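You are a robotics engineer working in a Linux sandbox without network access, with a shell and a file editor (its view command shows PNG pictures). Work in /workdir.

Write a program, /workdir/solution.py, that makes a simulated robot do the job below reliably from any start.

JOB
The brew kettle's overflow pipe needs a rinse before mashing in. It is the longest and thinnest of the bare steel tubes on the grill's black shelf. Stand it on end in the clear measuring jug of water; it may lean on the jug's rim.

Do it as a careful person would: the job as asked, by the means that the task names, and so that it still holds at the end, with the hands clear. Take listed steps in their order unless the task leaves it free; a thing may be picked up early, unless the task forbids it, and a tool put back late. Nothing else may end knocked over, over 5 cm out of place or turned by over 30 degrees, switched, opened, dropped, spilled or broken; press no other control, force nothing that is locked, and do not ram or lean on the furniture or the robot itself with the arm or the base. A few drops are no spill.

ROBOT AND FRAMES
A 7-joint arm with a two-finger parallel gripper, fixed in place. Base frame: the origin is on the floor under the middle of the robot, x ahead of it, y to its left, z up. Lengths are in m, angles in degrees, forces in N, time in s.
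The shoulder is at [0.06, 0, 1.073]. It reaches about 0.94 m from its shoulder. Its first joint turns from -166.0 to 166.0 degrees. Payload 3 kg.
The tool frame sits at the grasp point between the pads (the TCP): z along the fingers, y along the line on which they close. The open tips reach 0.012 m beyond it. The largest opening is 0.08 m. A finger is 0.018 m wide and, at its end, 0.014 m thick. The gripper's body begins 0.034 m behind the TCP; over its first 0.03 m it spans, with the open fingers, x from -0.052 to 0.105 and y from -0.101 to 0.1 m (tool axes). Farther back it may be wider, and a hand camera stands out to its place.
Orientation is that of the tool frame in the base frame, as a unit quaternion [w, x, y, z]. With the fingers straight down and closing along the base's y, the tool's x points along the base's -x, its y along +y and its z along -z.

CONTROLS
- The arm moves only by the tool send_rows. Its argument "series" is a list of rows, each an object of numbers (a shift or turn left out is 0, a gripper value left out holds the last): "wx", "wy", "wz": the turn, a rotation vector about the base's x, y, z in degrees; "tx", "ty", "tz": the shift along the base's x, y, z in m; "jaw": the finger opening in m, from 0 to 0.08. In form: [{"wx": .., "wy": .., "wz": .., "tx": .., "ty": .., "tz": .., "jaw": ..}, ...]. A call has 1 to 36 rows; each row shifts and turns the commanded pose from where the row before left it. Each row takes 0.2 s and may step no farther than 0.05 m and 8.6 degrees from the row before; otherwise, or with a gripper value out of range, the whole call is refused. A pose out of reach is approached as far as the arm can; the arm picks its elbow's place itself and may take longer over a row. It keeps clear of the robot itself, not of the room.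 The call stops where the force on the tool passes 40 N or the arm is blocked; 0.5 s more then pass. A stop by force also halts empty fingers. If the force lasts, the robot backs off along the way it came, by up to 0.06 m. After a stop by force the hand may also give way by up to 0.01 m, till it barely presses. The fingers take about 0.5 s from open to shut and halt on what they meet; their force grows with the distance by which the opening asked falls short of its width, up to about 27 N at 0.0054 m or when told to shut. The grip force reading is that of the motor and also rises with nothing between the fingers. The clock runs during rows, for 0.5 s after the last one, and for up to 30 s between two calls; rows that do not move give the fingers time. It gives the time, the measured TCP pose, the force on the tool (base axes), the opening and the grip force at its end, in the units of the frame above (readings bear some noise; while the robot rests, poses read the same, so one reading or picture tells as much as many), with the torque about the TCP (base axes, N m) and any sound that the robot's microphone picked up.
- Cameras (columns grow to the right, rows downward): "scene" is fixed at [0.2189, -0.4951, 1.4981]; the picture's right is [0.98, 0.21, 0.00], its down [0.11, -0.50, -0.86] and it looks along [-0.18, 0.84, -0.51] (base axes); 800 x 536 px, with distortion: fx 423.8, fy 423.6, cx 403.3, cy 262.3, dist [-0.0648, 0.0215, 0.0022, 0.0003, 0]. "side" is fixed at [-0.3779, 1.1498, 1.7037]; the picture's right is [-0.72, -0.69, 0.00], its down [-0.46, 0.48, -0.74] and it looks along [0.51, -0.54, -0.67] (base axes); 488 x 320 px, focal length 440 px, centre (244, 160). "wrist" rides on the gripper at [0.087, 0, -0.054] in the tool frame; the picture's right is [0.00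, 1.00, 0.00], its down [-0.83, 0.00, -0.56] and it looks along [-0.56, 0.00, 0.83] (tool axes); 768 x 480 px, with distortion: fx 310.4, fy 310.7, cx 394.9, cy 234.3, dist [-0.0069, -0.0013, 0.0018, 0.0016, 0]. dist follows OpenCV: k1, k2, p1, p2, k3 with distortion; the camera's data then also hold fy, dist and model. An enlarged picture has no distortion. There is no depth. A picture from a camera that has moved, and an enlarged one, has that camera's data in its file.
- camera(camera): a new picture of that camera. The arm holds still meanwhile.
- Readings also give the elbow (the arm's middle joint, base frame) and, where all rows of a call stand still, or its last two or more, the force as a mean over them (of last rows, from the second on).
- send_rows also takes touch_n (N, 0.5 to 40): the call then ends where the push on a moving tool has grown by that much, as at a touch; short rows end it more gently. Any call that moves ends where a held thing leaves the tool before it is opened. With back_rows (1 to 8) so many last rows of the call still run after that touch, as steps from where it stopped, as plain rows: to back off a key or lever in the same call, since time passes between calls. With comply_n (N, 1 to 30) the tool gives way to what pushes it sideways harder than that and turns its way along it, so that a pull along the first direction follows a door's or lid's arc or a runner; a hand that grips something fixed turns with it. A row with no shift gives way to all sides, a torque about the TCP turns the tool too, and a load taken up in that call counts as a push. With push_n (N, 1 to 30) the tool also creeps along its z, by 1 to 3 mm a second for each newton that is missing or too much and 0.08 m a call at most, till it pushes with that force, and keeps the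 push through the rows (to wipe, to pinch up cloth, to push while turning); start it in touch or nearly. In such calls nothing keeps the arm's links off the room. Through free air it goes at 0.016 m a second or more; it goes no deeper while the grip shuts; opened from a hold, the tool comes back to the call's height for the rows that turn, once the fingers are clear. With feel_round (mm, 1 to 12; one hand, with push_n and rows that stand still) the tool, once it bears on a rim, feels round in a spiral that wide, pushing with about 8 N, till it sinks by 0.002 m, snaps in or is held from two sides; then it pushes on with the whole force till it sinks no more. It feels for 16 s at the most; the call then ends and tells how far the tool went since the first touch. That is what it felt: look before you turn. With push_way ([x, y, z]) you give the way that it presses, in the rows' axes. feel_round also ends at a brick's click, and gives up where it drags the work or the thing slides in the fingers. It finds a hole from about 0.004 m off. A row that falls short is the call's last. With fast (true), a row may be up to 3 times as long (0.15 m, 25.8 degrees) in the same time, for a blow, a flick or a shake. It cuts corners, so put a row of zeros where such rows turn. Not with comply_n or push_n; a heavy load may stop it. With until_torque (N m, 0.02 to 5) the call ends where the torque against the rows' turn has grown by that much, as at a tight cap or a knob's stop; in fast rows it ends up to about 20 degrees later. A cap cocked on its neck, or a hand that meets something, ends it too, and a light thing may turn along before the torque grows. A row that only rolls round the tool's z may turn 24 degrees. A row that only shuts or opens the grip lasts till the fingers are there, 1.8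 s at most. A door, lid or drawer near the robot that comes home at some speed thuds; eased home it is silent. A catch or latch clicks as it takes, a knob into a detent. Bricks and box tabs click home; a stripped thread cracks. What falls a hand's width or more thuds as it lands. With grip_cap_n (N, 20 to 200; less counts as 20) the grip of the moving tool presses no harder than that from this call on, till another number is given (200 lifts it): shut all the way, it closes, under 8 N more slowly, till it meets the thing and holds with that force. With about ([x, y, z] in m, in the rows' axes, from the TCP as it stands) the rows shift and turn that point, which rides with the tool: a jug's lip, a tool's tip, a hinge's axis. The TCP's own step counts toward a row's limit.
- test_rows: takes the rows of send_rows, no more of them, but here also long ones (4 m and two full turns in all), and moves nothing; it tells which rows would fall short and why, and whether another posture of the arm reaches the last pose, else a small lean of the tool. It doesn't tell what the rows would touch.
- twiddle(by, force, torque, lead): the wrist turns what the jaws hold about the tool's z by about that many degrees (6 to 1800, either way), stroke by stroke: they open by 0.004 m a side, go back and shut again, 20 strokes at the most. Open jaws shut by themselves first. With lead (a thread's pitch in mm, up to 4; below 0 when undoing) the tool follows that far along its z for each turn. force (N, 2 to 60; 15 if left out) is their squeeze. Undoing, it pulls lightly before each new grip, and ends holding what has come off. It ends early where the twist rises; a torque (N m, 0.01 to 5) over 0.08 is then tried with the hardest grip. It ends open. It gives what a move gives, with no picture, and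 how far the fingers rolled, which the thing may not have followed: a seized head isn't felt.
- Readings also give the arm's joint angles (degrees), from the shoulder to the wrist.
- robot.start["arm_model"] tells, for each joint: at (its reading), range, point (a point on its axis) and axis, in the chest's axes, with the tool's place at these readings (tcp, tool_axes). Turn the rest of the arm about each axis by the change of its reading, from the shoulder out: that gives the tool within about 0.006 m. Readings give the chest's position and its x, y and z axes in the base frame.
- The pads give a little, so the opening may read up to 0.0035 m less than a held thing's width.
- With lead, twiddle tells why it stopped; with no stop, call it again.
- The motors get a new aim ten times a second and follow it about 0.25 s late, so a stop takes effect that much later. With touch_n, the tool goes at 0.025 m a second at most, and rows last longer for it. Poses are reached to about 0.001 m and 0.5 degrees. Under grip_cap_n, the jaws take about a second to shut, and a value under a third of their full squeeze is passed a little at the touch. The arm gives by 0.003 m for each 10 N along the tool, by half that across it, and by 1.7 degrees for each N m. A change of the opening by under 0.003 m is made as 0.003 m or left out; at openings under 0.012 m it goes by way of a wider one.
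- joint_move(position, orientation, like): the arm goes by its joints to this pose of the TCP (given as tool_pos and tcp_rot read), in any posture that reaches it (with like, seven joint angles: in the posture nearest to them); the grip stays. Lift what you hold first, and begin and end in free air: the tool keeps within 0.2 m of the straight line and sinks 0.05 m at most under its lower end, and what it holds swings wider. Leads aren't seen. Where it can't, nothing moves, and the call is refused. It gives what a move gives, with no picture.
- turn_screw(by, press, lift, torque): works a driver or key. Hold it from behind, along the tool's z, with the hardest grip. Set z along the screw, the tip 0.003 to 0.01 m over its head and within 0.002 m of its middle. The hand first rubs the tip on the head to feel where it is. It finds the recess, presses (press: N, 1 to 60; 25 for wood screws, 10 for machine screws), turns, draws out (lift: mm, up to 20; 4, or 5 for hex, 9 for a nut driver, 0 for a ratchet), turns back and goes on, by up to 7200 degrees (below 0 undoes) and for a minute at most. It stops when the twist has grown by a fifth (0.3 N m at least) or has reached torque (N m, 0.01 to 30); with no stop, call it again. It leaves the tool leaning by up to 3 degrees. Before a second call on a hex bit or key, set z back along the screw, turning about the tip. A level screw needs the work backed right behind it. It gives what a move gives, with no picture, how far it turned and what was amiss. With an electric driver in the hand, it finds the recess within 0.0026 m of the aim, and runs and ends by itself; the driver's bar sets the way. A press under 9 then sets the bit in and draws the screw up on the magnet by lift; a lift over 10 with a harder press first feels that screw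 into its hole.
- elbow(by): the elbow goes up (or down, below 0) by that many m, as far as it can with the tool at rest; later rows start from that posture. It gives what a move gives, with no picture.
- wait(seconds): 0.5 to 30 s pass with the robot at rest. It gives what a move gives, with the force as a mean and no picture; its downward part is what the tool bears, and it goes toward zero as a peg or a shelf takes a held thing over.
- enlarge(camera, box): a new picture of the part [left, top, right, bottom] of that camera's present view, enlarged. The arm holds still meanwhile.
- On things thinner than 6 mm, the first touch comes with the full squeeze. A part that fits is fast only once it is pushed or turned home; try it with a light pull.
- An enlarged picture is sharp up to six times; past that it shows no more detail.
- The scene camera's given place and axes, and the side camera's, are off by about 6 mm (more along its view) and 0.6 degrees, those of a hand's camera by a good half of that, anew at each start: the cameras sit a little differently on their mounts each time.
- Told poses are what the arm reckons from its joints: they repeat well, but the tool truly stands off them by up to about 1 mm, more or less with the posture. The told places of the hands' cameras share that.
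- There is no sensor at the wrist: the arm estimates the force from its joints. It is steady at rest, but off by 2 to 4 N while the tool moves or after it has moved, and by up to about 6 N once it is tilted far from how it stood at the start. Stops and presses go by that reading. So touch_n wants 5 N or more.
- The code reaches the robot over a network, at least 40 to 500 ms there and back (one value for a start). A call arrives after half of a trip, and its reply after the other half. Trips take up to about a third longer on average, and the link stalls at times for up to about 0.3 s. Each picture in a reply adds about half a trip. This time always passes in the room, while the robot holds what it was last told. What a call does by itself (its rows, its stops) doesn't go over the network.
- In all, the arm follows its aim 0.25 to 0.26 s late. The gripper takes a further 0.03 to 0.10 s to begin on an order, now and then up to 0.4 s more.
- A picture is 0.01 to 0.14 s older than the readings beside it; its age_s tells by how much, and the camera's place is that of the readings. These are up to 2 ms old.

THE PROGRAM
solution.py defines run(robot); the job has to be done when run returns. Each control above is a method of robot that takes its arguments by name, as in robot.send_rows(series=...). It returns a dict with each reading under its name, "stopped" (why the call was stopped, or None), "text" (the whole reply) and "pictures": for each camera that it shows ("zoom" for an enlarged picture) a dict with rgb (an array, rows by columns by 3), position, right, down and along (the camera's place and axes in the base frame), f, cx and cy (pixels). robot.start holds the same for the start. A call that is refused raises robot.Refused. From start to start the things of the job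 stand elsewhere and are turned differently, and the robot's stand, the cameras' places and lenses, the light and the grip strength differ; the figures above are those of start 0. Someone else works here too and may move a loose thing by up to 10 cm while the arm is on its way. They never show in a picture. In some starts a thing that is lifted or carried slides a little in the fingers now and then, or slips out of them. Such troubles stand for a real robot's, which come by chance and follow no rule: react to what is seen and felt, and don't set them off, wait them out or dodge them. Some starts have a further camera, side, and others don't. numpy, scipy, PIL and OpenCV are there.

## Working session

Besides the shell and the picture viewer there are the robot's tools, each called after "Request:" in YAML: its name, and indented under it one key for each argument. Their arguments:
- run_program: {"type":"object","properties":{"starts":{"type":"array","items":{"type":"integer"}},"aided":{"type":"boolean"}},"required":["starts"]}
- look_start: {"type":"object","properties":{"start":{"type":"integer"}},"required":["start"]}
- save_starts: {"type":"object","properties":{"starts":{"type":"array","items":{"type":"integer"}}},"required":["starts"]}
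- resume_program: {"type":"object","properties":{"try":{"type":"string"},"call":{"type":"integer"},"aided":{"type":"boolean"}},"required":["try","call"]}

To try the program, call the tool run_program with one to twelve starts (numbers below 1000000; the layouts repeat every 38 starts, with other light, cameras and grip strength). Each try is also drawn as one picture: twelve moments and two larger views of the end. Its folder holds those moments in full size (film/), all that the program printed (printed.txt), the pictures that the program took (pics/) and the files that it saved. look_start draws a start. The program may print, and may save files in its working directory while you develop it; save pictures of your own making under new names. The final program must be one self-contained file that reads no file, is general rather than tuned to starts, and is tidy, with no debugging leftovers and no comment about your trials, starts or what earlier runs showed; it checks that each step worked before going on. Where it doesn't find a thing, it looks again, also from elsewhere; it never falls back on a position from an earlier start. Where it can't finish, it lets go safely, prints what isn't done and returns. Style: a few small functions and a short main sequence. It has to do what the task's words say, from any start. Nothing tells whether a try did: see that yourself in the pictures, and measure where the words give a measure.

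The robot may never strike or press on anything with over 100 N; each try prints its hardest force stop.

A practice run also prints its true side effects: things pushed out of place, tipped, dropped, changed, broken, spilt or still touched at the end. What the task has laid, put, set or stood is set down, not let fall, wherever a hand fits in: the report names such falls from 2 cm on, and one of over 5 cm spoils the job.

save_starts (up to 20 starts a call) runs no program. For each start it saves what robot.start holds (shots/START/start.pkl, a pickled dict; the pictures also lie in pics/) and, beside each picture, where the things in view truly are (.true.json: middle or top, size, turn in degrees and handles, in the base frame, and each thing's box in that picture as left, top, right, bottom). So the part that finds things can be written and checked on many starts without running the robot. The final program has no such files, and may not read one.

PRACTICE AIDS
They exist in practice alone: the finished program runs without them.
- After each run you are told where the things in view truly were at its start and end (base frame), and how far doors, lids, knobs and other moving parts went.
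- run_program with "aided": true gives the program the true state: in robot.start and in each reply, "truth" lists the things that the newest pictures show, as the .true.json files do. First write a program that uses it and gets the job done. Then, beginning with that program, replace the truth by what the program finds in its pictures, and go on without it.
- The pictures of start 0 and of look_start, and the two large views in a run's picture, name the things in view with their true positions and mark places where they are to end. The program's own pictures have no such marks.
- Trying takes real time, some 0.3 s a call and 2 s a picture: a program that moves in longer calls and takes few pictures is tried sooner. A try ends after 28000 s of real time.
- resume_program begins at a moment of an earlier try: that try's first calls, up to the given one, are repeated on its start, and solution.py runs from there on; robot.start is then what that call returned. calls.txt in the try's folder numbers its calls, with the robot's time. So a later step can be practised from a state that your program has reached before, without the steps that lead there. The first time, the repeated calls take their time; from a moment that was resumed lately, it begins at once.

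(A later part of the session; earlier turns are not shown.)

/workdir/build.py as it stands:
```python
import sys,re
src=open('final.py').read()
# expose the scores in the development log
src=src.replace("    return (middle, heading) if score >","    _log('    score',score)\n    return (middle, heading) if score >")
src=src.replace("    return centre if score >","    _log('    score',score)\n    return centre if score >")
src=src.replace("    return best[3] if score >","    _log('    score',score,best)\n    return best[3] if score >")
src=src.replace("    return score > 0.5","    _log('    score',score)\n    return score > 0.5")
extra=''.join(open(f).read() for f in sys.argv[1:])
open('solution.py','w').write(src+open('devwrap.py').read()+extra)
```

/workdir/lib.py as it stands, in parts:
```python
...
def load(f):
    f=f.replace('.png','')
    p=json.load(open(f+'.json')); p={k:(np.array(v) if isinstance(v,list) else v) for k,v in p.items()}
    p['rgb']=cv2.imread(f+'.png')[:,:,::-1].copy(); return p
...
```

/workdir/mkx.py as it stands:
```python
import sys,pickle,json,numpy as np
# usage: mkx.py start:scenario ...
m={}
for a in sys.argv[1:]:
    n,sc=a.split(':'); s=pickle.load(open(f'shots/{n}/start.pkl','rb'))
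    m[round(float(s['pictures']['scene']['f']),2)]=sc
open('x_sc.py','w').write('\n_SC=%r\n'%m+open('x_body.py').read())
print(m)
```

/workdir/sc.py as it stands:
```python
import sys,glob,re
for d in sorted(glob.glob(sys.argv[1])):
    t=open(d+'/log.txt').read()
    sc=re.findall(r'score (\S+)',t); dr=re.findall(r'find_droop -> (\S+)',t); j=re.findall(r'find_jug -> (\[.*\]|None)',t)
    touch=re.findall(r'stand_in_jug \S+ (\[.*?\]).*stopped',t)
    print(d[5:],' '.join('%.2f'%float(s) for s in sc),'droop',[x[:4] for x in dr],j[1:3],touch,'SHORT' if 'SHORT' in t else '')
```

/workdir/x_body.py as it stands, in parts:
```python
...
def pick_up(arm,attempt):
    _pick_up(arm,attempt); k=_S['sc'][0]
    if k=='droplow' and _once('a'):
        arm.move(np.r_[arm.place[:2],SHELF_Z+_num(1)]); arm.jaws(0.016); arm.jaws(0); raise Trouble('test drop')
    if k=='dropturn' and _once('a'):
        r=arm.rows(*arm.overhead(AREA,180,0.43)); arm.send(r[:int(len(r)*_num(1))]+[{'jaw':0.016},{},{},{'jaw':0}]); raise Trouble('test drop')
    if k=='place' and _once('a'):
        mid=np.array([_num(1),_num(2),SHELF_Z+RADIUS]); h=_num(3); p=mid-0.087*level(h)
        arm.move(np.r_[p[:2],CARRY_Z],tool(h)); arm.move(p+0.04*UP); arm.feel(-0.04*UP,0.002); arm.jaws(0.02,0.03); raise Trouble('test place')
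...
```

```bash
cd /workdir && python sc.py 'runs/026*'; grep -v score runs/026_start17/log.txt | cut -c1-170; grep -c "stopped" runs/026*/log.txt
```

```text
026_start13 0.77 1.00 1.00 1.00 0.54 1.16 0.42 0.62 0.88 droop ['0.78'] ['[0.18  0.728 0.835]', '[0.181 0.729 0.835]'] ['[0.175 0.664 0.884]'] 
026_start17 0.71 0.97 0.97 0.97 0.70 1.15 0.36 0.62 0.88 droop ['2.14'] ['[0.229 0.784 0.835]', '[0.227 0.783 0.835]'] ['[0.224 0.722 0.882]'] 
026_start23 0.57 0.96 0.91 0.98 0.56 1.31 0.32 0.53 0.94 droop ['-0.9'] ['[0.227 0.783 0.835]', '[0.223 0.779 0.835]'] ['[0.222 0.721 0.883]'] 
026_start31 0.74 0.99 0.96 0.96 0.73 1.16 0.41 0.67 0.89 droop ['-0.2'] ['[0.229 0.779 0.835]', '[0.229 0.778 0.835]'] ['[0.224 0.716 0.884]'] 
026_start35 0.72 0.82 0.99 0.98 0.75 1.24 0.37 0.71 0.97 droop ['-0.9'] ['[0.232 0.728 0.835]', '[0.238 0.731 0.835]'] ['[0.226 0.665 0.882]'] 
026_start41 0.63 0.94 0.91 0.93 0.75 1.06 0.41 0.68 0.90 droop ['1.38'] ['[0.276 0.786 0.835]', '[0.276 0.786 0.835]'] ['[0.27  0.723 0.884]'] 
026_start47 0.80 0.98 0.90 0.95 0.81 1.03 0.40 0.76 0.85 droop ['-0.5'] ['[0.309 0.716 0.835]', '[0.305 0.717 0.835]'] ['[0.304 0.651 0.886]'] 
026_start48 0.77 0.99 0.96 0.98 0.60 0.94 0.47 0.61 0.96 droop ['0.18'] ['[0.182 0.727 0.835]', '[0.183 0.73  0.835]'] ['[0.177 0.664 0.883]'] 
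026_start54 0.77 0.97 1.00 0.99 0.54 1.21 0.41 0.60 0.99 droop ['-0.0'] ['[0.181 0.729 0.835]', '[0.182 0.729 0.835]'] ['[0.176 0.667 0.882]'] 
026_start6 0.80 0.88 0.98 0.95 0.80 1.02 0.36 0.73 0.93 droop ['-0.7'] ['[0.26  0.725 0.835]', '[0.259 0.727 0.835]'] ['[0.255 0.663 0.881]'] 
026_start80 0.68 1.00 1.00 1.00 0.80 1.24 0.42 0.75 0.99 droop ['-1.6'] ['[0.31  0.732 0.835]', '[0.314 0.734 0.835]'] ['[0.305 0.669 0.883]'] 
026_start9 0.81 0.95 0.95 0.95 0.81 1.16 0.38 0.76 0.90 droop ['0.26'] ['[0.311 0.715 0.835]', '[0.307 0.715 0.835]'] ['[0.306 0.651 0.885]'] 
2 pick_up 1.2 [0.206 0.463 1.151] 0.08 (0.154 0.638 0.696) 90 [ 52. 174. 456.] (0.245 0.78 0.762)  
3 pick_up/locate_jug 3.8 [0.282 0.66  1.028] 0.08 (0.154 0.638 0.696) 90 [-79. -21. 347.] (0.245 0.78 0.762)  
   find_jug -> [0.23  0.782 0.835]
   locate_jug -> [0.23  0.782 0.835]
5 pick_up/locate_pipe 5.9 [0.282 0.66  1.098] 0.08 (0.154 0.638 0.696) 90 [-119.  -22.  405.] (0.245 0.78 0.762)  
   find_pipe -> ([0.1505 0.6348 0.696 ] -15.0)
7 pick_up/locate_pipe 16.3 [0.108 0.635 0.958] 0.08 (0.154 0.638 0.696) 90 [-107.   -3.  244.] (0.245 0.78 0.762)  
   find_pipe -> ([0.155  0.6397 0.696 ] -16.0)
9 pick_up/locate_pipe 23.1 [0.192 0.635 0.958] 0.08 (0.154 0.638 0.696) 90 [-117.    3.  238.] (0.245 0.78 0.762)  
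   find_pipe -> ([0.1568 0.635  0.696 ] -16.5)
   locate_pipe -> ([0.1559 0.6374 0.696 ] -16.25)
13 pick_up 25.0 [0.192 0.635 0.959] 0.0296 (0.154 0.638 0.696) 90 [-117.    3.  238.] (0.245 0.78 0.762)  
14 pick_up/come_down 27.8 [0.073 0.662 0.934] 0.0296 (0.154 0.638 0.696) 90 [-85.   1. 238.] (0.245 0.78 0.762)  
15 pick_up/come_down 36.4 [0.073 0.662 0.758] 0.0296 (0.154 0.638 0.696) 90 [-85.   0.  62.] (0.245 0.78 0.762)  
16 pick_up/come_down 38.8 [0.072 0.662 0.714] 0.0296 (0.154 0.638 0.696) 90 [-86.  -0.  18.] (0.245 0.78 0.762)  
17 pick_up/come_down 41.4 [0.072 0.662 0.702] 0.0296 (0.154 0.638 0.696) 90 [-85.   0.   6.] (0.245 0.78 0.762) stopped in row 10: the force on the tool changed b 
18 pick_up 42.6 [0.072 0.662 0.702] 0.0114 (0.154 0.638 0.696) 90 [-85.   0.   6.] (0.245 0.78 0.762)  
19 pick_up 44.5 [0.072 0.662 0.742] 0.0114 (0.154 0.638 0.736) 90 [-86.  -0.   6.] (0.245 0.78 0.762)  
20 pick_up 47.3 [0.072 0.662 0.935] 0.0114 (0.154 0.638 0.929) 90 [-86.   0.   6.] (0.245 0.78 0.762)  
21 stand_in_jug/locate_jug 53.9 [0.199 0.659 1.028] 0.0114 (0.131 0.659 0.974) 124 [-86.   1.   6.] (0.245 0.78 0.762)  
   find_jug -> [0.229 0.784 0.835]
   locate_jug -> [0.229 0.784 0.835]
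23 stand_in_jug/hang_over 58.6 [0.224 0.716 1.071] 0.0114 (0.23 0.744 0.99) 162 [-86.   0.   6.] (0.245 0.78 0.762)  
   find_droop -> 2.1428
25 stand_in_jug/hang_over 60.2 [0.224 0.717 1.071] 0.0114 (0.226 0.745 0.989) 162 [-87.  -0.   6.] (0.245 0.78 0.762)  
26 stand_in_jug 68.0 [0.223 0.717 0.895] 0.0114 (0.226 0.745 0.813) 162 [-87.  -0.   6.] (0.245 0.78 0.762)  
27 stand_in_jug 70.8 [0.224 0.722 0.882] 0.0114 (0.226 0.75 0.801) 162 [-86.  -1.   6.] (0.245 0.78 0.762) stopped in row 11: the force on the tool changed b 
28 stand_in_jug 72.0 [0.224 0.72  0.884] 0.0114 (0.226 0.749 0.803) 162 [-86.  -1.   6.] (0.245 0.78 0.762)  
   find_jug -> [0.227 0.783 0.835]
30 stand_in_jug 75.8 [0.224 0.72  0.884] 0.0504 (0.224 0.743 0.799) 160 [-88.   5.   2.] (0.245 0.78 0.762)  
31 stand_in_jug 77.7 [0.167 0.7   0.88 ] 0.0504 (0.224 0.743 0.799) 160 [-88.   5.  62.] (0.245 0.78 0.762)  
32 stand_in_jug 80.5 [0.167 0.699 1.069] 0.0504 (0.224 0.743 0.799) 160 [-268.   60.   49.] (0.245 0.78 0.762)  
33 check_result/locate_jug 83.3 [0.198 0.66  1.029] 0.0504 (0.224 0.743 0.799) 160 [-107.  -83.  205.] (0.245 0.78 0.762)  
   find_jug -> [0.229 0.784 0.835]
   locate_jug -> [0.229 0.784 0.835]
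35 check_result 86.0 [0.188 0.784 1.027] 0.0504 (0.224 0.743 0.799) 160 [-97.  40. 209.] (0.245 0.78 0.762)  
   pipe_stands_in -> True
runs/026_start13/log.txt:2
runs/026_start17/log.txt:2
runs/026_start23/log.txt:2
runs/026_start31/log.txt:2
runs/026_start35/log.txt:2
runs/026_start41/log.txt:2
runs/026_start47/log.txt:2
runs/026_start48/log.txt:2
runs/026_start54/log.txt:2
runs/026_start6/log.txt:2
runs/026_start80/log.txt:2
runs/026_start9/log.txt:2
```

```bash
cd /workdir && python - <<'E'
from PIL import Image
import pickle
D=pickle.load(open('runs/026_start17/data.pkl','rb'))
L=[d for d in D if d['tag'].startswith('stand_in_jug')]
im=Image.new('RGB',(1536,960))
for i,d in enumerate(L): im.paste(Image.fromarray(d['pic']['rgb']),(768*(i%2),480*(i//2)))
import glob
print(sorted(glob.glob('runs/026_start17/film/*')))
im.save('m.png')
E
```

```text
['runs/026_start17/film/00_0s.png', 'runs/026_start17/film/01_6s.png', 'runs/026_start17/film/02_16s.png', 'runs/026_start17/film/03_23s.png', 'runs/026_start17/film/04_36s.png', 'runs/026_start17/film/05_41s.png', 'runs/026_start17/film/06_54s.png', 'runs/026_start17/film/07_60s.png', 'runs/026_start17/film/08_68s.png', 'runs/026_start17/film/09_76s.png', 'runs/026_start17/film/10_83s.png', 'runs/026_start17/film/11_86s.png']
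```

View /workdir/m.png

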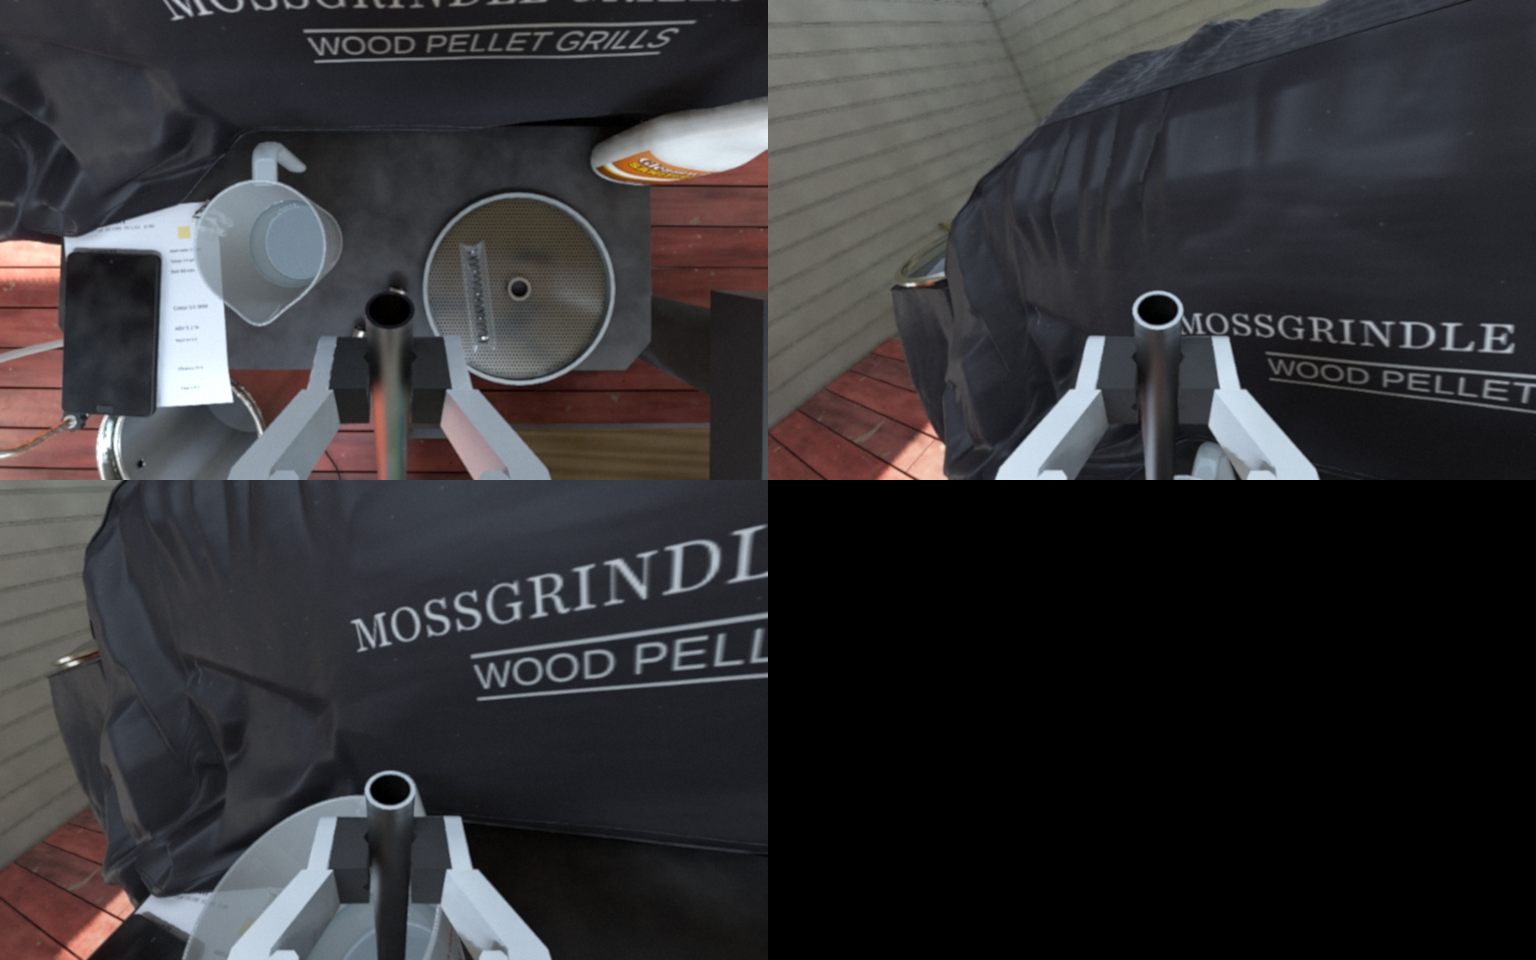

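View /workdir/runs/026_start17/film.png

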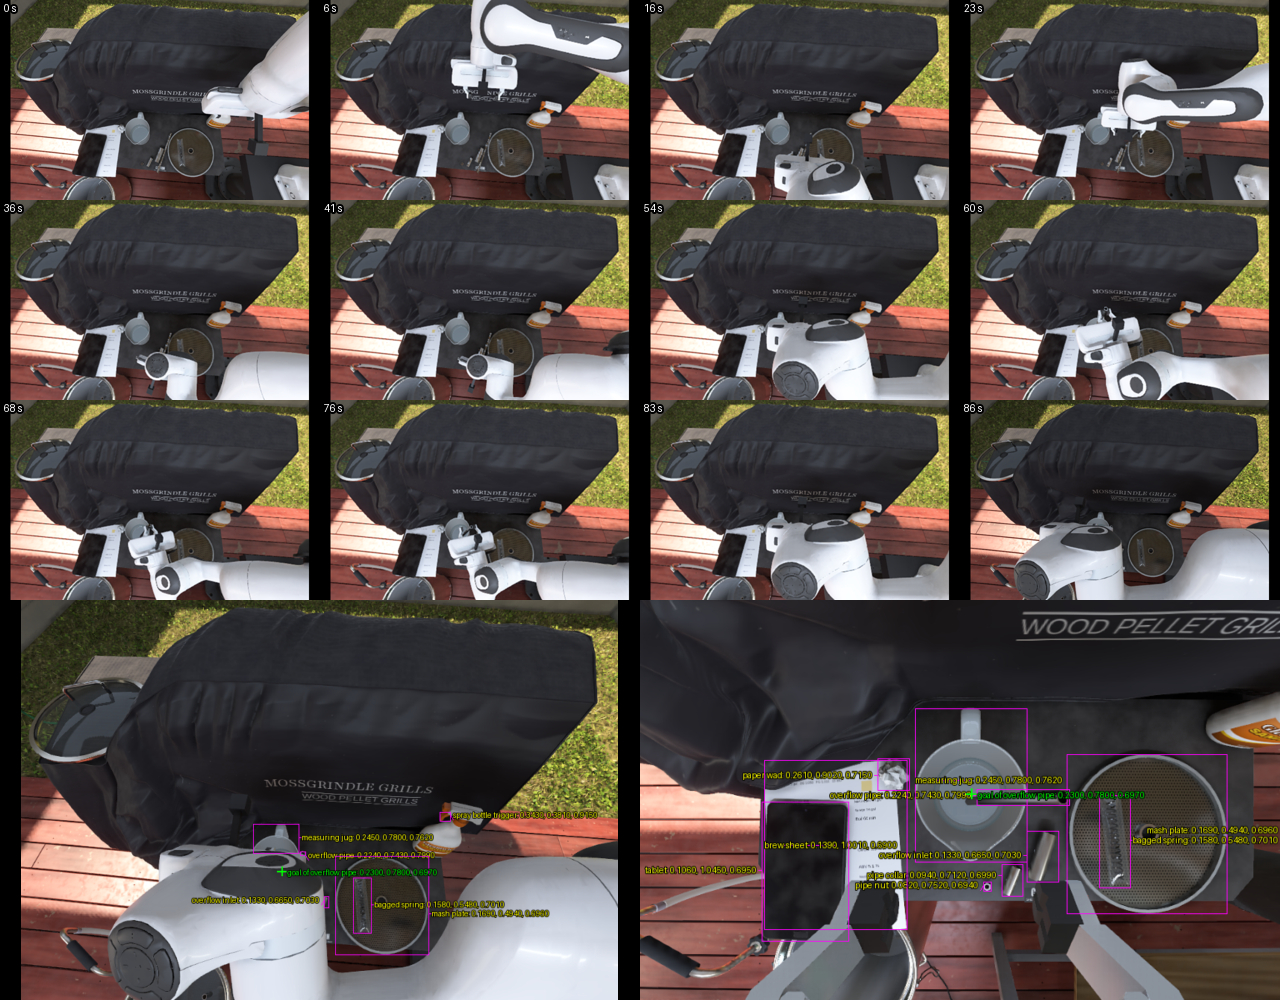

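```bash
cd /workdir && head -2 x_sc.py; sed -i 's/arm.overhead(AREA,180,0.43)/arm.overhead(SEARCH_SPOTS[0],180,0.43)/' x_body.py && python mkx.py 8:dropturn,0.75 5:dropturn,0.4 10:dropturn,1.0 11:jug,0,0.07 12:jug,0,-0.07 14:jug,-0.06,0 15:jug,0.03,0.03 16:pipe,0.05,-0.014 18:pipe,0.004,0.015 19:place,0.14,0.64,20 20:droplow,0.1 21:tilt,-8 && python build.py x_sc.py && python -c "import solution"
```

```text
_SC={287.9: 'dropturn,0.0', 383.8: 'droplow,0.15', 342.1: 'dropturn,0.6', 431.1: 'jug,0.0,-0.09', 342.8: 'jug,-0.06,0.0', 354.7: 'jug,0.0,0.03', 439.4: 'pipe,-0.03,0.03', 397.0: 'layback', 353.5: 'dropin,0.1', 395.8: 'tilt,22', 367.9: 'place,0.14,0.64,20'}
{342.1: 'dropturn,0.75', 383.8: 'dropturn,0.4', 431.1: 'dropturn,1.0', 342.8: 'jug,0,0.07', 354.7: 'jug,0,-0.07', 439.4: 'jug,-0.06,0', 397.0: 'jug,0.03,0.03', 353.5: 'pipe,0.05,-0.014', 395.8: 'pipe,0.004,0.015', 367.9: 'place,0.14,0.64,20', 294.8: 'droplow,0.1', 399.8: 'tilt,-8'}
```

Request:
run_program:
  starts: [8,5,10,11,12,14,15,16,18,19,20,21]
  aided: true

```text
start 8: the program ran to its end; ended at 270 s after 103 calls; force stops 0; side effects: overflow pipe was dropped, not set down; picture: runs/027_start8/film.png
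truly, at the start (base frame, m): overflow pipe middle [0.154, 0.638, 0.696], turned 74.0 degrees; measuring jug middle [0.249, 0.773, 0.762], turned -3.0 degrees; spray bottle trigger middle [0.343, 0.381, 0.915], turned to -0.0 degrees (shut 0.0, open 20.0); spray bottle middle [0.338, 0.345, 0.825], turned -98.0 degrees
truly, at the end (base frame, m): overflow pipe middle [0.149, 0.731, 0.696], turned -139.0 degrees; measuring jug middle [0.249, 0.773, 0.762], turned -3.0 degrees; overflow inlet middle [0.133, 0.666, 0.703], turned -107.0 degrees; pipe collar middle [0.093, 0.712, 0.699], turned -112.0 degrees; paper wad middle [0.261, 0.902, 0.715], turned -70.0 degrees; pipe nut middle [0.082, 0.752, 0.694], turned -90.0 degrees; bagged spring middle [0.158, 0.548, 0.701], turned -173.0 degrees; brew sheet middle [0.139, 1.001, 0.69], its own corners [[-0.007, 1.099, 0.683], [0.008, 0.884, 0.684], [0.286, 0.903, 0.69], [0.27, 1.118, 0.69]], 100% lying open; spray bottle trigger middle [0.343, 0.381, 0.915], turned to -0.0 degrees (shut 0.0, open 20.0)
truly, parts that move: spray bottle trigger turns from 0 (shut) to 20 (open) degrees: -0 at the start, -0 to -0 on the way, -0 at the end; tablet button slides from 0 (shut) to 1 (open) mm: -0 at the start, -0 to -0 on the way, -0 at the end; rear lid clip turns from 0 (shut) to 148 (open) degrees: -0 at the start, -0 to -0 on the way, -0 at the end; right lid clip turns from 0 (shut) to 148 (open) degrees: -0 at the start, -0 to -0 on the way, -0 at the end
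scenario ['dropturn', '0.75']
pick_up: test drop
check_result: no pipe is seen standing in the jug
pick_up: neither end of the pipe is in reach
check_result: no pipe is seen standing in the jug
pick_up: the fingers did not come down to the shelf
check_result: no pipe is seen standing in the jug
pick_up: the fingers did not come down to the shelf
check_result: no pipe is seen standing in the jug
pick_up: neither end of the pipe is in reach
check_result: no pipe is seen standing in the jug
Not done: the pipe does not stand in the jug.

start 5: the program ran to its end; ended at 615 s after 187 calls; force stops 0; side effects: none; picture: runs/027_start5/film.png
truly, at the start (base frame, m): overflow pipe middle [0.104, 0.638, 0.696], turned 74.0 degrees; measuring jug middle [0.211, 0.791, 0.762], turned -176.0 degrees; spray bottle trigger middle [0.293, 0.381, 0.915], turned to -0.0 degrees (shut 0.0, open 20.0); spray bottle middle [0.288, 0.345, 0.825], turned -98.0 degrees; mash plate middle [0.119, 0.494, 0.696], turned -90.0 degrees; bagged spring middle [0.108, 0.548, 0.701], turned -173.0 degrees; overflow inlet middle [0.083, 0.665, 0.703], turned -108.0 degrees
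truly, at the end (base frame, m): overflow pipe middle [0.146, 0.705, 0.768], turned -176.0 degrees; measuring jug middle [0.211, 0.792, 0.762], turned -177.0 degrees; paper wad middle [0.211, 0.902, 0.715], turned -70.0 degrees; overflow inlet middle [0.084, 0.666, 0.703], turned -107.0 degrees; pipe collar middle [0.043, 0.712, 0.699], turned -112.0 degrees; pipe nut middle [0.032, 0.752, 0.694], turned -90.0 degrees; brew sheet middle [0.089, 1.001, 0.69], its own corners [[-0.057, 1.099, 0.683], [-0.042, 0.884, 0.684], [0.236, 0.903, 0.69], [0.22, 1.118, 0.69]], 100% lying open; bagged spring middle [0.108, 0.548, 0.701], turned -173.0 degrees
truly, parts that move: spray bottle trigger turns from 0 (shut) to 20 (open) degrees: -0 at the start, -0 to -0 on the way, -0 at the end; tablet button slides from 0 (shut) to 1 (open) mm: -0 at the start, -0 to -0 on the way, -0 at the end; rear lid clip turns from 0 (shut) to 148 (open) degrees: -0 at the start, -0 to -0 on the way, -0 at the end; right lid clip turns from 0 (shut) to 148 (open) degrees: -0 at the start, -0 to -0 on the way, -0 at the end
scenario ['dropturn', '0.4']
pick_up: test drop
check_result: no pipe is seen standing in the jug
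pick_up: the pipe was not found on the shelf
check_result: no pipe is seen standing in the jug
stand_in_jug: the pipe did not sit well in the fingers
check_result: no pipe is seen standing in the jug
pick_up: the fingers did not close on the pipe
check_result: no pipe is seen standing in the jug
stand_in_jug: the pipe did not sit well in the fingers
check_result: no pipe is seen standing in the jug
Not done: the pipe does not stand in the jug.

start 10: the program ran to its end; ended at 299 s after 119 calls; force stops 0; side effects: overflow pipe was dropped, not set down; picture: runs/027_start10/film.png
truly, at the start (base frame, m): overflow pipe middle [0.104, 0.588, 0.696], turned 74.0 degrees; measuring jug middle [0.195, 0.73, 0.762], turned 0.0 degrees; grain bowl middle [-0.471, 0.501, 0.79], turned -75.0 degrees
truly, at the end (base frame, m): overflow pipe middle [0.129, 0.648, 0.696], turned -88.0 degrees; measuring jug middle [0.195, 0.73, 0.762], turned 0.0 degrees; pipe collar middle [0.05, 0.678, 0.699], turned -112.0 degrees; overflow inlet middle [0.084, 0.615, 0.703], turned -98.0 degrees; pipe nut middle [0.032, 0.702, 0.694], turned -90.0 degrees; paper wad middle [0.211, 0.852, 0.715], turned -70.0 degrees; bagged spring middle [0.108, 0.498, 0.701], turned -173.0 degrees; brew sheet middle [0.089, 0.951, 0.69], its own corners [[-0.057, 1.049, 0.683], [-0.042, 0.834, 0.684], [0.236, 0.853, 0.69], [0.22, 1.068, 0.69]], 100% lying open
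truly, parts that move: spray bottle trigger turns from 0 (shut) to 20 (open) degrees: -0 at the start, -0 to -0 on the way, -0 at the end; tablet button slides from 0 (shut) to 1 (open) mm: -0 at the start, -0 to -0 on the way, -0 at the end; rear lid clip turns from 0 (shut) to 148 (open) degrees: -0 at the start, -0 to -0 on the way, -0 at the end; right lid clip turns from 0 (shut) to 148 (open) degrees: -0 at the start, -0 to -0 on the way, -0 at the end
scenario ['dropturn', '1.0']
pick_up: test drop
check_result: no pipe is seen standing in the jug
pick_up: the fingers did not close on the pipe
check_result: no pipe is seen standing in the jug
pick_up: the fingers did not close on the pipe
check_result: no pipe is seen standing in the jug
pick_up: the fingers did not close on the pipe
check_result: no pipe is seen standing in the jug
pick_up: the fingers did not close on the pipe
check_result: no pipe is seen standing in the jug
Not done: the pipe does not stand in the jug.

start 11: the program ran to its end; ended at 109 s after 46 calls; force stops 0; side effects: none; picture: runs/027_start11/film.png
truly, at the start (base frame, m): overflow pipe middle [0.154, 0.638, 0.696], turned 74.0 degrees; measuring jug middle [0.245, 0.78, 0.762], turned 0.0 degrees; spray bottle trigger middle [0.343, 0.381, 0.915], turned to -0.0 degrees (shut 0.0, open 20.0); spray bottle middle [0.338, 0.345, 0.825], turned -98.0 degrees
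truly, at the end (base frame, m): overflow pipe middle [0.233, 0.708, 0.799], turned -49.0 degrees; measuring jug middle [0.251, 0.743, 0.762], turned -5.0 degrees; overflow inlet middle [0.133, 0.665, 0.703], turned -107.0 degrees; pipe collar middle [0.094, 0.712, 0.699], turned -112.0 degrees; pipe nut middle [0.082, 0.752, 0.694], turned -90.0 degrees; paper wad middle [0.261, 0.902, 0.715], turned -70.0 degrees; bagged spring middle [0.158, 0.548, 0.701], turned -173.0 degrees; spray bottle trigger middle [0.343, 0.381, 0.915], turned to -0.0 degrees (shut 0.0, open 20.0); mash plate middle [0.169, 0.494, 0.696], turned -90.0 degrees; brew sheet middle [0.139, 1.001, 0.69], its own corners [[-0.007, 1.099, 0.683], [0.008, 0.884, 0.684], [0.286, 0.903, 0.69], [0.27, 1.118, 0.69]], 100% lying open
truly, parts that move: spray bottle trigger turns from 0 (shut) to 20 (open) degrees: -0 at the start, -0 to -0 on the way, -0 at the end; tablet button slides from 0 (shut) to 1 (open) mm: -0 at the start, -0 to -0 on the way, -0 at the end; rear lid clip turns from 0 (shut) to 148 (open) degrees: -0 at the start, -0 to -0 on the way, -0 at the end; right lid clip turns from 0 (shut) to 148 (open) degrees: -0 at the start, -0 to -0 on the way, -0 at the end
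scenario ['jug', '0', '0.07']
stand_in_jug: the jug is no longer where it was
Done: the pipe stands in the jug.

start 12: the program ran to its end; ended at 111 s after 46 calls; force stops 0; side effects: none; picture: runs/027_start12/film.png
truly, at the start (base frame, m): overflow pipe middle [0.154, 0.588, 0.696], turned 74.0 degrees; measuring jug middle [0.245, 0.73, 0.762], turned 0.0 degrees; spray bottle trigger middle [0.343, 0.331, 0.915], turned to -0.0 degrees (shut 0.0, open 20.0); spray bottle middle [0.338, 0.295, 0.825], turned -98.0 degrees; mash plate middle [0.169, 0.444, 0.696], turned -90.0 degrees; bagged spring middle [0.158, 0.498, 0.701], turned -173.0 degrees; overflow inlet middle [0.133, 0.615, 0.703], turned -108.0 degrees
truly, at the end (base frame, m): overflow pipe middle [0.228, 0.692, 0.8], turned -81.0 degrees; measuring jug middle [0.245, 0.73, 0.762], turned 0.0 degrees; pipe collar middle [0.094, 0.662, 0.699], turned -112.0 degrees; overflow inlet middle [0.133, 0.615, 0.703], turned -108.0 degrees; pipe nut middle [0.082, 0.702, 0.694], turned -90.0 degrees; paper wad middle [0.261, 0.852, 0.715], turned -70.0 degrees; bagged spring middle [0.158, 0.498, 0.701], turned -173.0 degrees; brew sheet middle [0.139, 0.951, 0.69], its own corners [[-0.007, 1.049, 0.683], [0.008, 0.834, 0.684], [0.286, 0.853, 0.69], [0.27, 1.068, 0.69]], 100% lying open; tablet middle [0.106, 0.995, 0.695], turned -92.0 degrees; mash plate middle [0.169, 0.444, 0.696], turned -90.0 degrees; spray bottle trigger middle [0.343, 0.331, 0.915], turned to -0.0 degrees (shut 0.0, open 20.0)
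truly, parts that move: spray bottle trigger turns from 0 (shut) to 20 (open) degrees: -0 at the start, -0 to -0 on the way, -0 at the end; tablet button slides from 0 (shut) to 1 (open) mm: -0 at the start, -0 to -0 on the way, -0 at the end; rear lid clip turns from 0 (shut) to 148 (open) degrees: -0 at the start, -0 to -0 on the way, -0 at the end; right lid clip turns from 0 (shut) to 148 (open) degrees: -0 at the start, -0 to -0 on the way, -0 at the end
scenario ['jug', '0', '-0.07']
stand_in_jug: the jug is no longer where it was
Done: the pipe stands in the jug.

start 14: the program ran to its end; ended at 113 s after 46 calls; force stops 0; side effects: none; picture: runs/027_start14/film.png
truly, at the start (base frame, m): overflow pipe middle [0.154, 0.638, 0.696], turned 74.0 degrees; measuring jug middle [0.245, 0.78, 0.762], turned 0.0 degrees
truly, at the end (base frame, m): overflow pipe middle [0.196, 0.74, 0.8], turned -60.0 degrees; measuring jug middle [0.214, 0.783, 0.762], turned 28.0 degrees; pipe collar middle [0.094, 0.712, 0.699], turned -112.0 degrees; pipe nut middle [0.082, 0.752, 0.694], turned -90.0 degrees; overflow inlet middle [0.133, 0.665, 0.703], turned -108.0 degrees; paper wad middle [0.261, 0.902, 0.715], turned -70.0 degrees; bagged spring middle [0.158, 0.548, 0.701], turned -173.0 degrees; brew sheet middle [0.139, 1.001, 0.69], its own corners [[-0.007, 1.099, 0.683], [0.008, 0.884, 0.684], [0.286, 0.903, 0.69], [0.27, 1.118, 0.69]], 100% lying open; tablet middle [0.106, 1.045, 0.695], turned -92.0 degrees; mash plate middle [0.169, 0.494, 0.696], turned -90.0 degrees
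truly, parts that move: spray bottle trigger turns from 0 (shut) to 20 (open) degrees: -0 at the start, -0 to -0 on the way, -0 at the end; tablet button slides from 0 (shut) to 1 (open) mm: -0 at the start, -0 to -0 on the way, -0 at the end; rear lid clip turns from 0 (shut) to 148 (open) degrees: -0 at the start, -0 to -0 on the way, -0 at the end; right lid clip turns from 0 (shut) to 148 (open) degrees: -0 at the start, -0 to -0 on the way, -0 at the end
scenario ['jug', '-0.06', '0']
stand_in_jug: the jug is no longer where it was
Done: the pipe stands in the jug.

start 15: the program ran to its end; ended at 123 s after 47 calls; force stops 0; side effects: none; picture: runs/027_start15/film.png
truly, at the start (base frame, m): overflow pipe middle [0.154, 0.588, 0.696], turned 74.0 degrees; measuring jug middle [0.245, 0.73, 0.762], turned 0.0 degrees; spray bottle trigger middle [0.343, 0.331, 0.915], turned to -0.0 degrees (shut 0.0, open 20.0); spray bottle middle [0.338, 0.295, 0.825], turned -98.0 degrees
truly, at the end (base frame, m): overflow pipe middle [0.23, 0.694, 0.8], turned -62.0 degrees; measuring jug middle [0.245, 0.731, 0.762], turned 0.0 degrees; pipe collar middle [0.093, 0.662, 0.699], turned -112.0 degrees; overflow inlet middle [0.133, 0.615, 0.703], turned -107.0 degrees; pipe nut middle [0.082, 0.702, 0.694], turned -90.0 degrees; paper wad middle [0.261, 0.852, 0.715], turned -70.0 degrees; bagged spring middle [0.158, 0.498, 0.701], turned -173.0 degrees; brew sheet middle [0.139, 0.951, 0.69], its own corners [[-0.007, 1.049, 0.683], [0.008, 0.834, 0.684], [0.286, 0.853, 0.69], [0.27, 1.068, 0.69]], 100% lying open; tablet middle [0.106, 0.995, 0.695], turned -92.0 degrees; mash plate middle [0.169, 0.444, 0.696], turned -90.0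 degrees; spray bottle trigger middle [0.343, 0.331, 0.915], turned to -0.0 degrees (shut 0.0, open 20.0)
truly, parts that move: spray bottle trigger turns from 0 (shut) to 20 (open) degrees: -0 at the start, -0 to -0 on the way, -0 at the end; tablet button slides from 0 (shut) to 1 (open) mm: -0 at the start, -0 to -0 on the way, -0 at the end; rear lid clip turns from 0 (shut) to 148 (open) degrees: -0 at the start, -0 to -0 on the way, -0 at the end; right lid clip turns from 0 (shut) to 148 (open) degrees: -0 at the start, -0 to -0 on the way, -0 at the end
scenario ['jug', '0.03', '0.03']
stand_in_jug: the jug is no longer where it was
Done: the pipe stands in the jug.

start 16: the program ran to its end; ended at 157 s after 60 calls; force stops 0; side effects: none; picture: runs/027_start16/film.png
truly, at the start (base frame, m): overflow pipe middle [0.104, 0.588, 0.696], turned 74.0 degrees; measuring jug middle [0.195, 0.73, 0.762], turned 0.0 degrees; spray bottle trigger middle [0.293, 0.331, 0.915], turned to -0.0 degrees (shut 0.0, open 20.0); bagged spring middle [0.108, 0.498, 0.701], turned -173.0 degrees; mash plate middle [0.119, 0.444, 0.696], turned -90.0 degrees; overflow inlet middle [0.083, 0.615, 0.703], turned -108.0 degrees; spray bottle middle [0.288, 0.295, 0.825], turned -98.0 degrees
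truly, at the end (base frame, m): overflow pipe middle [0.175, 0.692, 0.801], turned -67.0 degrees; measuring jug middle [0.195, 0.73, 0.762], turned 0.0 degrees; overflow inlet middle [0.083, 0.617, 0.703], turned -105.0 degrees; pipe collar middle [0.043, 0.662, 0.699], turned -112.0 degrees; pipe nut middle [0.032, 0.702, 0.694], turned -90.0 degrees; paper wad middle [0.211, 0.852, 0.715], turned -70.0 degrees; bagged spring middle [0.108, 0.498, 0.701], turned -173.0 degrees; brew sheet middle [0.089, 0.951, 0.69], its own corners [[-0.057, 1.049, 0.683], [-0.042, 0.834, 0.684], [0.236, 0.853, 0.69], [0.22, 1.068, 0.69]], 100% lying open; tablet middle [0.056, 0.995, 0.695], turned -92.0 degrees; mash plate middle [0.119, 0.444, 0.696], turned -90.0 degrees; spray bottle trigger middle [0.293, 0.331, 0.915], turned to -0.0 degrees (shut 0.0, open 20.0)
truly, parts that move: spray bottle trigger turns from 0 (shut) to 20 (open) degrees: -0 at the start, -0 to -0 on the way, -0 at the end; tablet button slides from 0 (shut) to 1 (open) mm: -0 at the start, -0 to -0 on the way, -0 at the end; rear lid clip turns from 0 (shut) to 148 (open) degrees: -0 at the start, -0 to -0 on the way, -0 at the end; right lid clip turns from 0 (shut) to 148 (open) degrees: -0 at the start, -0 to -0 on the way, -0 at the end
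scenario ['pipe', '0.05', '-0.014']
pick_up: the fingers did not close on the pipe
check_result: no pipe is seen standing in the jug
Done: the pipe stands in the jug.

start 18: the program ran to its end; ended at 150 s after 59 calls; force stops 0; side effects: none; picture: runs/027_start18/film.png
truly, at the start (base frame, m): overflow pipe middle [0.154, 0.588, 0.696], turned 74.0 degrees; measuring jug middle [0.245, 0.73, 0.762], turned 0.0 degrees; spray bottle trigger middle [0.343, 0.331, 0.915], turned to -0.0 degrees (shut 0.0, open 20.0); spray bottle middle [0.338, 0.295, 0.825], turned -98.0 degrees
truly, at the end (base frame, m): overflow pipe middle [0.227, 0.692, 0.8], turned -62.0 degrees; measuring jug middle [0.245, 0.73, 0.762], turned 0.0 degrees; pipe collar middle [0.094, 0.662, 0.699], turned -112.0 degrees; overflow inlet middle [0.133, 0.615, 0.703], turned -108.0 degrees; pipe nut middle [0.082, 0.702, 0.694], turned -90.0 degrees; paper wad middle [0.261, 0.852, 0.715], turned -70.0 degrees; bagged spring middle [0.158, 0.498, 0.701], turned -173.0 degrees; brew sheet middle [0.139, 0.951, 0.69], its own corners [[-0.007, 1.049, 0.683], [0.008, 0.834, 0.684], [0.286, 0.853, 0.69], [0.27, 1.068, 0.69]], 100% lying open; tablet middle [0.106, 0.995, 0.695], turned -92.0 degrees; mash plate middle [0.169, 0.444, 0.696], turned -90.0 degrees; spray bottle trigger middle [0.343, 0.331, 0.915], turned to -0.0 degrees (shut 0.0, open 20.0)
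truly, parts that move: spray bottle trigger turns from 0 (shut) to 20 (open) degrees: -0 at the start, -0 to -0 on the way, -0 at the end; tablet button slides from 0 (shut) to 1 (open) mm: -0 at the start, -0 to -0 on the way, -0 at the end; rear lid clip turns from 0 (shut) to 148 (open) degrees: -0 at the start, -0 to -0 on the way, -0 at the end; right lid clip turns from 0 (shut) to 148 (open) degrees: -0 at the start, -0 to -0 on the way, -0 at the end
scenario ['pipe', '0.004', '0.015']
pick_up: the fingers did not close on the pipe
check_result: no pipe is seen standing in the jug
Done: the pipe stands in the jug.

start 19: the program ran to its end; ended at 313 s after 113 calls; force stops 0; side effects: none; picture: runs/027_start19/film.png
truly, at the start (base frame, m): overflow pipe middle [0.104, 0.588, 0.696], turned 74.0 degrees; measuring jug middle [0.195, 0.73, 0.762], turned 0.0 degrees; spray bottle trigger middle [0.293, 0.331, 0.915], turned to -0.0 degrees (shut 0.0, open 20.0); spray bottle middle [0.288, 0.295, 0.825], turned -98.0 degrees; mash plate middle [0.119, 0.444, 0.696], turned -90.0 degrees; bagged spring middle [0.108, 0.498, 0.701], turned -173.0 degrees
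truly, at the end (base frame, m): overflow pipe middle [0.165, 0.668, 0.696], turned 75.0 degrees; measuring jug middle [0.195, 0.731, 0.762], turned 1.0 degrees; overflow inlet middle [0.101, 0.624, 0.703], turned -115.0 degrees; pipe collar middle [0.049, 0.679, 0.699], turned -111.0 degrees; pipe nut middle [0.032, 0.702, 0.694], turned -90.0 degrees; paper wad middle [0.211, 0.852, 0.715], turned -70.0 degrees; bagged spring middle [0.108, 0.498, 0.701], turned -173.0 degrees; brew sheet middle [0.089, 0.951, 0.69], its own corners [[-0.057, 1.049, 0.683], [-0.042, 0.834, 0.684], [0.236, 0.853, 0.69], [0.22, 1.068, 0.69]], 100% lying open
truly, parts that move: spray bottle trigger turns from 0 (shut) to 20 (open) degrees: -0 at the start, -0 to -0 on the way, -0 at the end; tablet button slides from 0 (shut) to 1 (open) mm: -0 at the start, -0 to -0 on the way, -0 at the end; rear lid clip turns from 0 (shut) to 148 (open) degrees: -0 at the start, -0 to -0 on the way, -0 at the end; right lid clip turns from 0 (shut) to 148 (open) degrees: -0 at the start, -0 to -0 on the way, -0 at the end
scenario ['place', '0.14', '0.64', '20']
pick_up: test place
check_result: no pipe is seen standing in the jug
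pick_up: the fingers did not close on the pipe
check_result: no pipe is seen standing in the jug
stand_in_jug: the fingers did not come down to the shelf
check_result: no pipe is seen standing in the jug
pick_up: neither end of the pipe is in reach
check_result: no pipe is seen standing in the jug
pick_up: neither end of the pipe is in reach
check_result: no pipe is seen standing in the jug
Not done: the pipe does not stand in the jug.

start 20: the program ran to its end; ended at 151 s after 64 calls; force stops 0; side effects: none; picture: runs/027_start20/film.png
truly, at the start (base frame, m): overflow pipe middle [0.154, 0.638, 0.696], turned 74.0 degrees; measuring jug middle [0.245, 0.78, 0.762], turned 0.0 degrees; spray bottle trigger middle [0.343, 0.381, 0.915], turned to -0.0 degrees (shut 0.0, open 20.0); spray bottle middle [0.338, 0.345, 0.825], turned -98.0 degrees
truly, at the end (base frame, m): overflow pipe middle [0.225, 0.744, 0.799], turned -49.0 degrees; measuring jug middle [0.245, 0.78, 0.762], turned 0.0 degrees; overflow inlet middle [0.133, 0.665, 0.703], turned -108.0 degrees; pipe collar middle [0.094, 0.712, 0.699], turned -112.0 degrees; pipe nut middle [0.082, 0.752, 0.694], turned -90.0 degrees; paper wad middle [0.261, 0.902, 0.715], turned -70.0 degrees; bagged spring middle [0.158, 0.548, 0.701], turned -173.0 degrees; brew sheet middle [0.139, 1.001, 0.69], its own corners [[-0.007, 1.099, 0.683], [0.008, 0.884, 0.684], [0.286, 0.903, 0.69], [0.27, 1.118, 0.69]], 100% lying open; tablet middle [0.106, 1.045, 0.695], turned -92.0 degrees; mash plate middle [0.169, 0.494, 0.696], turned -90.0 degrees; spray bottle trigger middle [0.343, 0.381, 0.915], turned to -0.0 degrees (shut 0.0, open 20.0)
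truly, parts that move: spray bottle trigger turns from 0 (shut) to 20 (open) degrees: -0 at the start, -0 to -0 on the way, -0 at the end; tablet button slides from 0 (shut) to 1 (open) mm: -0 at the start, -0 to -0 on the way, -0 at the end; rear lid clip turns from 0 (shut) to 148 (open) degrees: -0 at the start, -0 to -0 on the way, -0 at the end; right lid clip turns from 0 (shut) to 148 (open) degrees: -0 at the start, -0 to -0 on the way, -0 at the end
scenario ['droplow', '0.1']
pick_up: test drop
check_result: no pipe is seen standing in the jug
Done: the pipe stands in the jug.

start 21: the program ran to its end; ended at 84 s after 36 calls; force stops 0; side effects: none; picture: runs/027_start21/film.png
truly, at the start (base frame, m): overflow pipe middle [0.154, 0.588, 0.696], turned 74.0 degrees; measuring jug middle [0.245, 0.73, 0.762], turned 0.0 degrees; spray bottle trigger middle [0.343, 0.331, 0.915], turned to -0.0 degrees (shut 0.0, open 20.0); spray bottle middle [0.338, 0.295, 0.825], turned -98.0 degrees
truly, at the end (base frame, m): overflow pipe middle [0.229, 0.693, 0.799], turned -54.0 degrees; measuring jug middle [0.245, 0.73, 0.762], turned 0.0 degrees; overflow inlet middle [0.133, 0.615, 0.703], turned -108.0 degrees; pipe collar middle [0.094, 0.662, 0.699], turned -112.0 degrees; pipe nut middle [0.082, 0.702, 0.694], turned -90.0 degrees; paper wad middle [0.261, 0.852, 0.715], turned -70.0 degrees; bagged spring middle [0.158, 0.498, 0.701], turned -173.0 degrees; brew sheet middle [0.139, 0.951, 0.69], its own corners [[-0.007, 1.049, 0.683], [0.008, 0.834, 0.684], [0.286, 0.853, 0.69], [0.27, 1.068, 0.69]], 100% lying open; tablet middle [0.106, 0.995, 0.695], turned -92.0 degrees; mash plate middle [0.169, 0.444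, 0.696], turned -90.0 degrees; spray bottle trigger middle [0.343, 0.331, 0.915], turned to -0.0 degrees (shut 0.0, open 20.0)
truly, parts that move: spray bottle trigger turns from 0 (shut) to 20 (open) degrees: -0 at the start, -0 to -0 on the way, -0 at the end; tablet button slides from 0 (shut) to 1 (open) mm: -0 at the start, -0 to -0 on the way, -0 at the end; rear lid clip turns from 0 (shut) to 148 (open) degrees: -0 at the start, -0 to -0 on the way, -0 at the end; right lid clip turns from 0 (shut) to 148 (open) degrees: -0 at the start, -0 to -0 on the way, -0 at the end
scenario ['tilt', '-8']
Done: the pipe stands in the jug.
```

```bash
cd /workdir && python - <<'E'
from PIL import Image
import pickle
im=Image.new('RGB',(1536,960))
for i,s in enumerate((8,5,10,19)):
    D=pickle.load(open(f'runs/027_start{s}/data.pkl','rb'))
    k=[j for j,d in enumerate(D) if d['tag']=='check_result'][0]
    d=[d for d in D[k:] if 'locate_pipe' in d['tag']][2]
    im.paste(Image.fromarray(d['pic']['rgb']),(768*(i%2),480*(i//2)))
im.save('m.png')
E
for s in 8 10; do echo == $s; grep -v score runs/027_start$s/log.txt | grep -E "come_down|locate_pipe ->|^[0-9]+ pick_up " | sed 's/pick_up\///g; s/come_down\/come_down/cd/' | cut -c1-150 | sed -n '6,34p'; done
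```

```text
== 8
21 pick_up 51.5 [0.163 0.661 1.002] 0.0 (0.149 0.731 0.696) 90 [-138.   72.  273.] (0.249 0.773 0.762)  
   locate_pipe -> ([0.1482 0.7288 0.696 ] -49.5)
   locate_pipe -> ([0.1513 0.7288 0.696 ] -50.5)
55 cd 135.4 [0.114 0.783 0.939] 0.0298 (0.149 0.731 0.696) 90 [-25.  78. 237.] (0.249 0.773 0.762)  
56 cd 138.3 [0.098 0.796 0.936] 0.0298 (0.149 0.731 0.696) 90 [-83.  -1. 239.] (0.249 0.773 0.762)  
57 cd 146.2 [0.097 0.795 0.759] 0.0298 (0.149 0.731 0.696) 90 [-83.  -1.  63.] (0.249 0.773 0.762)  
58 cd 147.4 [0.097 0.794 0.749] 0.0298 (0.149 0.731 0.696) 90 [-82.  -0.  53.] (0.249 0.773 0.762)  SHORT
59 cd 150.7 [0.097 0.792 0.73 ] 0.0298 (0.149 0.731 0.696) 90 [-81.   1.  33.] (0.249 0.773 0.762)  SHORT
   locate_pipe -> ([0.1493 0.7304 0.696 ] -50.5)
77 cd 201.1 [0.111 0.783 0.94 ] 0.0296 (0.149 0.731 0.696) 90 [-23.  81. 238.] (0.249 0.773 0.762)  
78 cd 203.7 [0.092 0.795 0.936] 0.0296 (0.149 0.731 0.696) 90 [-86.   2. 240.] (0.249 0.773 0.762)  
79 cd 211.4 [0.092 0.797 0.765] 0.0296 (0.149 0.731 0.696) 90 [-87.   2.  69.] (0.249 0.773 0.762)  SHORT
80 cd 213.0 [0.092 0.795 0.745] 0.0296 (0.149 0.731 0.696) 90 [-86.   3.  49.] (0.249 0.773 0.762)  SHORT
81 cd 216.4 [0.092 0.792 0.726] 0.0296 (0.149 0.731 0.696) 90 [-84.   5.  30.] (0.249 0.773 0.762)  SHORT
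   locate_pipe -> ([0.149  0.7309 0.696 ] -49.75)
== 10
21 pick_up 55.5 [0.198 0.662 1.028] 0.0 (0.129 0.644 0.696) 90 [-243.   16.  236.] (0.195 0.73 0.762)  
   locate_pipe -> ([0.1298 0.6449 0.696 ] 3.75)
39 cd 92.5 [0.043 0.639 0.935] 0.0296 (0.129 0.644 0.696) 90 [-86.  -1. 239.] (0.195 0.73 0.762)  
40 cd 100.2 [0.044 0.639 0.759] 0.0296 (0.129 0.644 0.696) 90 [-86.  -1.  63.] (0.195 0.73 0.762)  
41 cd 102.4 [0.043 0.64  0.728] 0.0296 (0.129 0.644 0.696) 90 [-86.  -1.  32.] (0.195 0.73 0.762) stopped in row 8: the force on the tool changed by 
42 cd 103.5 [0.043 0.64  0.728] 0.0296 (0.129 0.644 0.696) 90 [-86.  -1.  32.] (0.195 0.73 0.762) stopped in row 2: the force on the tool changed by 
   locate_pipe -> ([0.1278 0.6476 0.696 ] 1.25)
62 cd 151.7 [0.041 0.646 0.936] 0.03 (0.129 0.647 0.696) 90 [-88.  -1. 241.] (0.195 0.73 0.762)  
63 cd 159.4 [0.041 0.646 0.76 ] 0.03 (0.129 0.647 0.696) 90 [-88.  -1.  64.] (0.195 0.73 0.762)  
64 cd 161.7 [0.041 0.646 0.728] 0.03 (0.129 0.647 0.696) 90 [-88.  -1.  32.] (0.195 0.73 0.762) stopped in row 8: the force on the tool changed by 
65 cd 162.7 [0.041 0.646 0.728] 0.03 (0.129 0.647 0.696) 90 [-88.  -1.  32.] (0.195 0.73 0.762) stopped in row 2: the force on the tool changed by 
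   locate_pipe -> ([0.1278 0.6486 0.696 ] 1.0)
85 cd 211.4 [0.04  0.646 0.935] 0.0304 (0.129 0.648 0.696) 90 [-88.   0. 239.] (0.195 0.73 0.762)  
86 cd 219.2 [0.04  0.647 0.759] 0.0304 (0.129 0.648 0.696) 90 [-89.  -0.  63.] (0.195 0.73 0.762)  
87 cd 221.4 [0.041 0.647 0.728] 0.0304 (0.129 0.648 0.696) 90 [-88.  -1.  32.] (0.195 0.73 0.762) stopped in row 8: the force on the tool changed by 
88 cd 222.4 [0.041 0.647 0.728] 0.0304 (0.129 0.648 0.696) 90 [-88.  -1.  32.] (0.195 0.73 0.762) stopped in row 2: the force on the tool changed by 
   locate_pipe -> ([0.1283 0.6486 0.696 ] 1.25)
108 cd 270.4 [0.041 0.647 0.935] 0.0304 (0.129 0.648 0.696) 90 [-87.  -2. 240.] (0.195 0.73 0.762)  
109 cd 278.2 [0.041 0.647 0.759] 0.0304 (0.129 0.648 0.696) 90 [-88.  -1.  64.] (0.195 0.73 0.762)  
110 cd 280.4 [0.04  0.647 0.728] 0.0304 (0.129 0.648 0.696) 90 [-88.  -1.  32.] (0.195 0.73 0.762) stopped in row 8: the force on the tool changed by 
111 cd 281.4 [0.041 0.647 0.728] 0.0304 (0.129 0.648 0.696) 90 [-88.  -1.  32.] (0.195 0.73 0.762) stopped in row 2: the force on the tool changed by 
```

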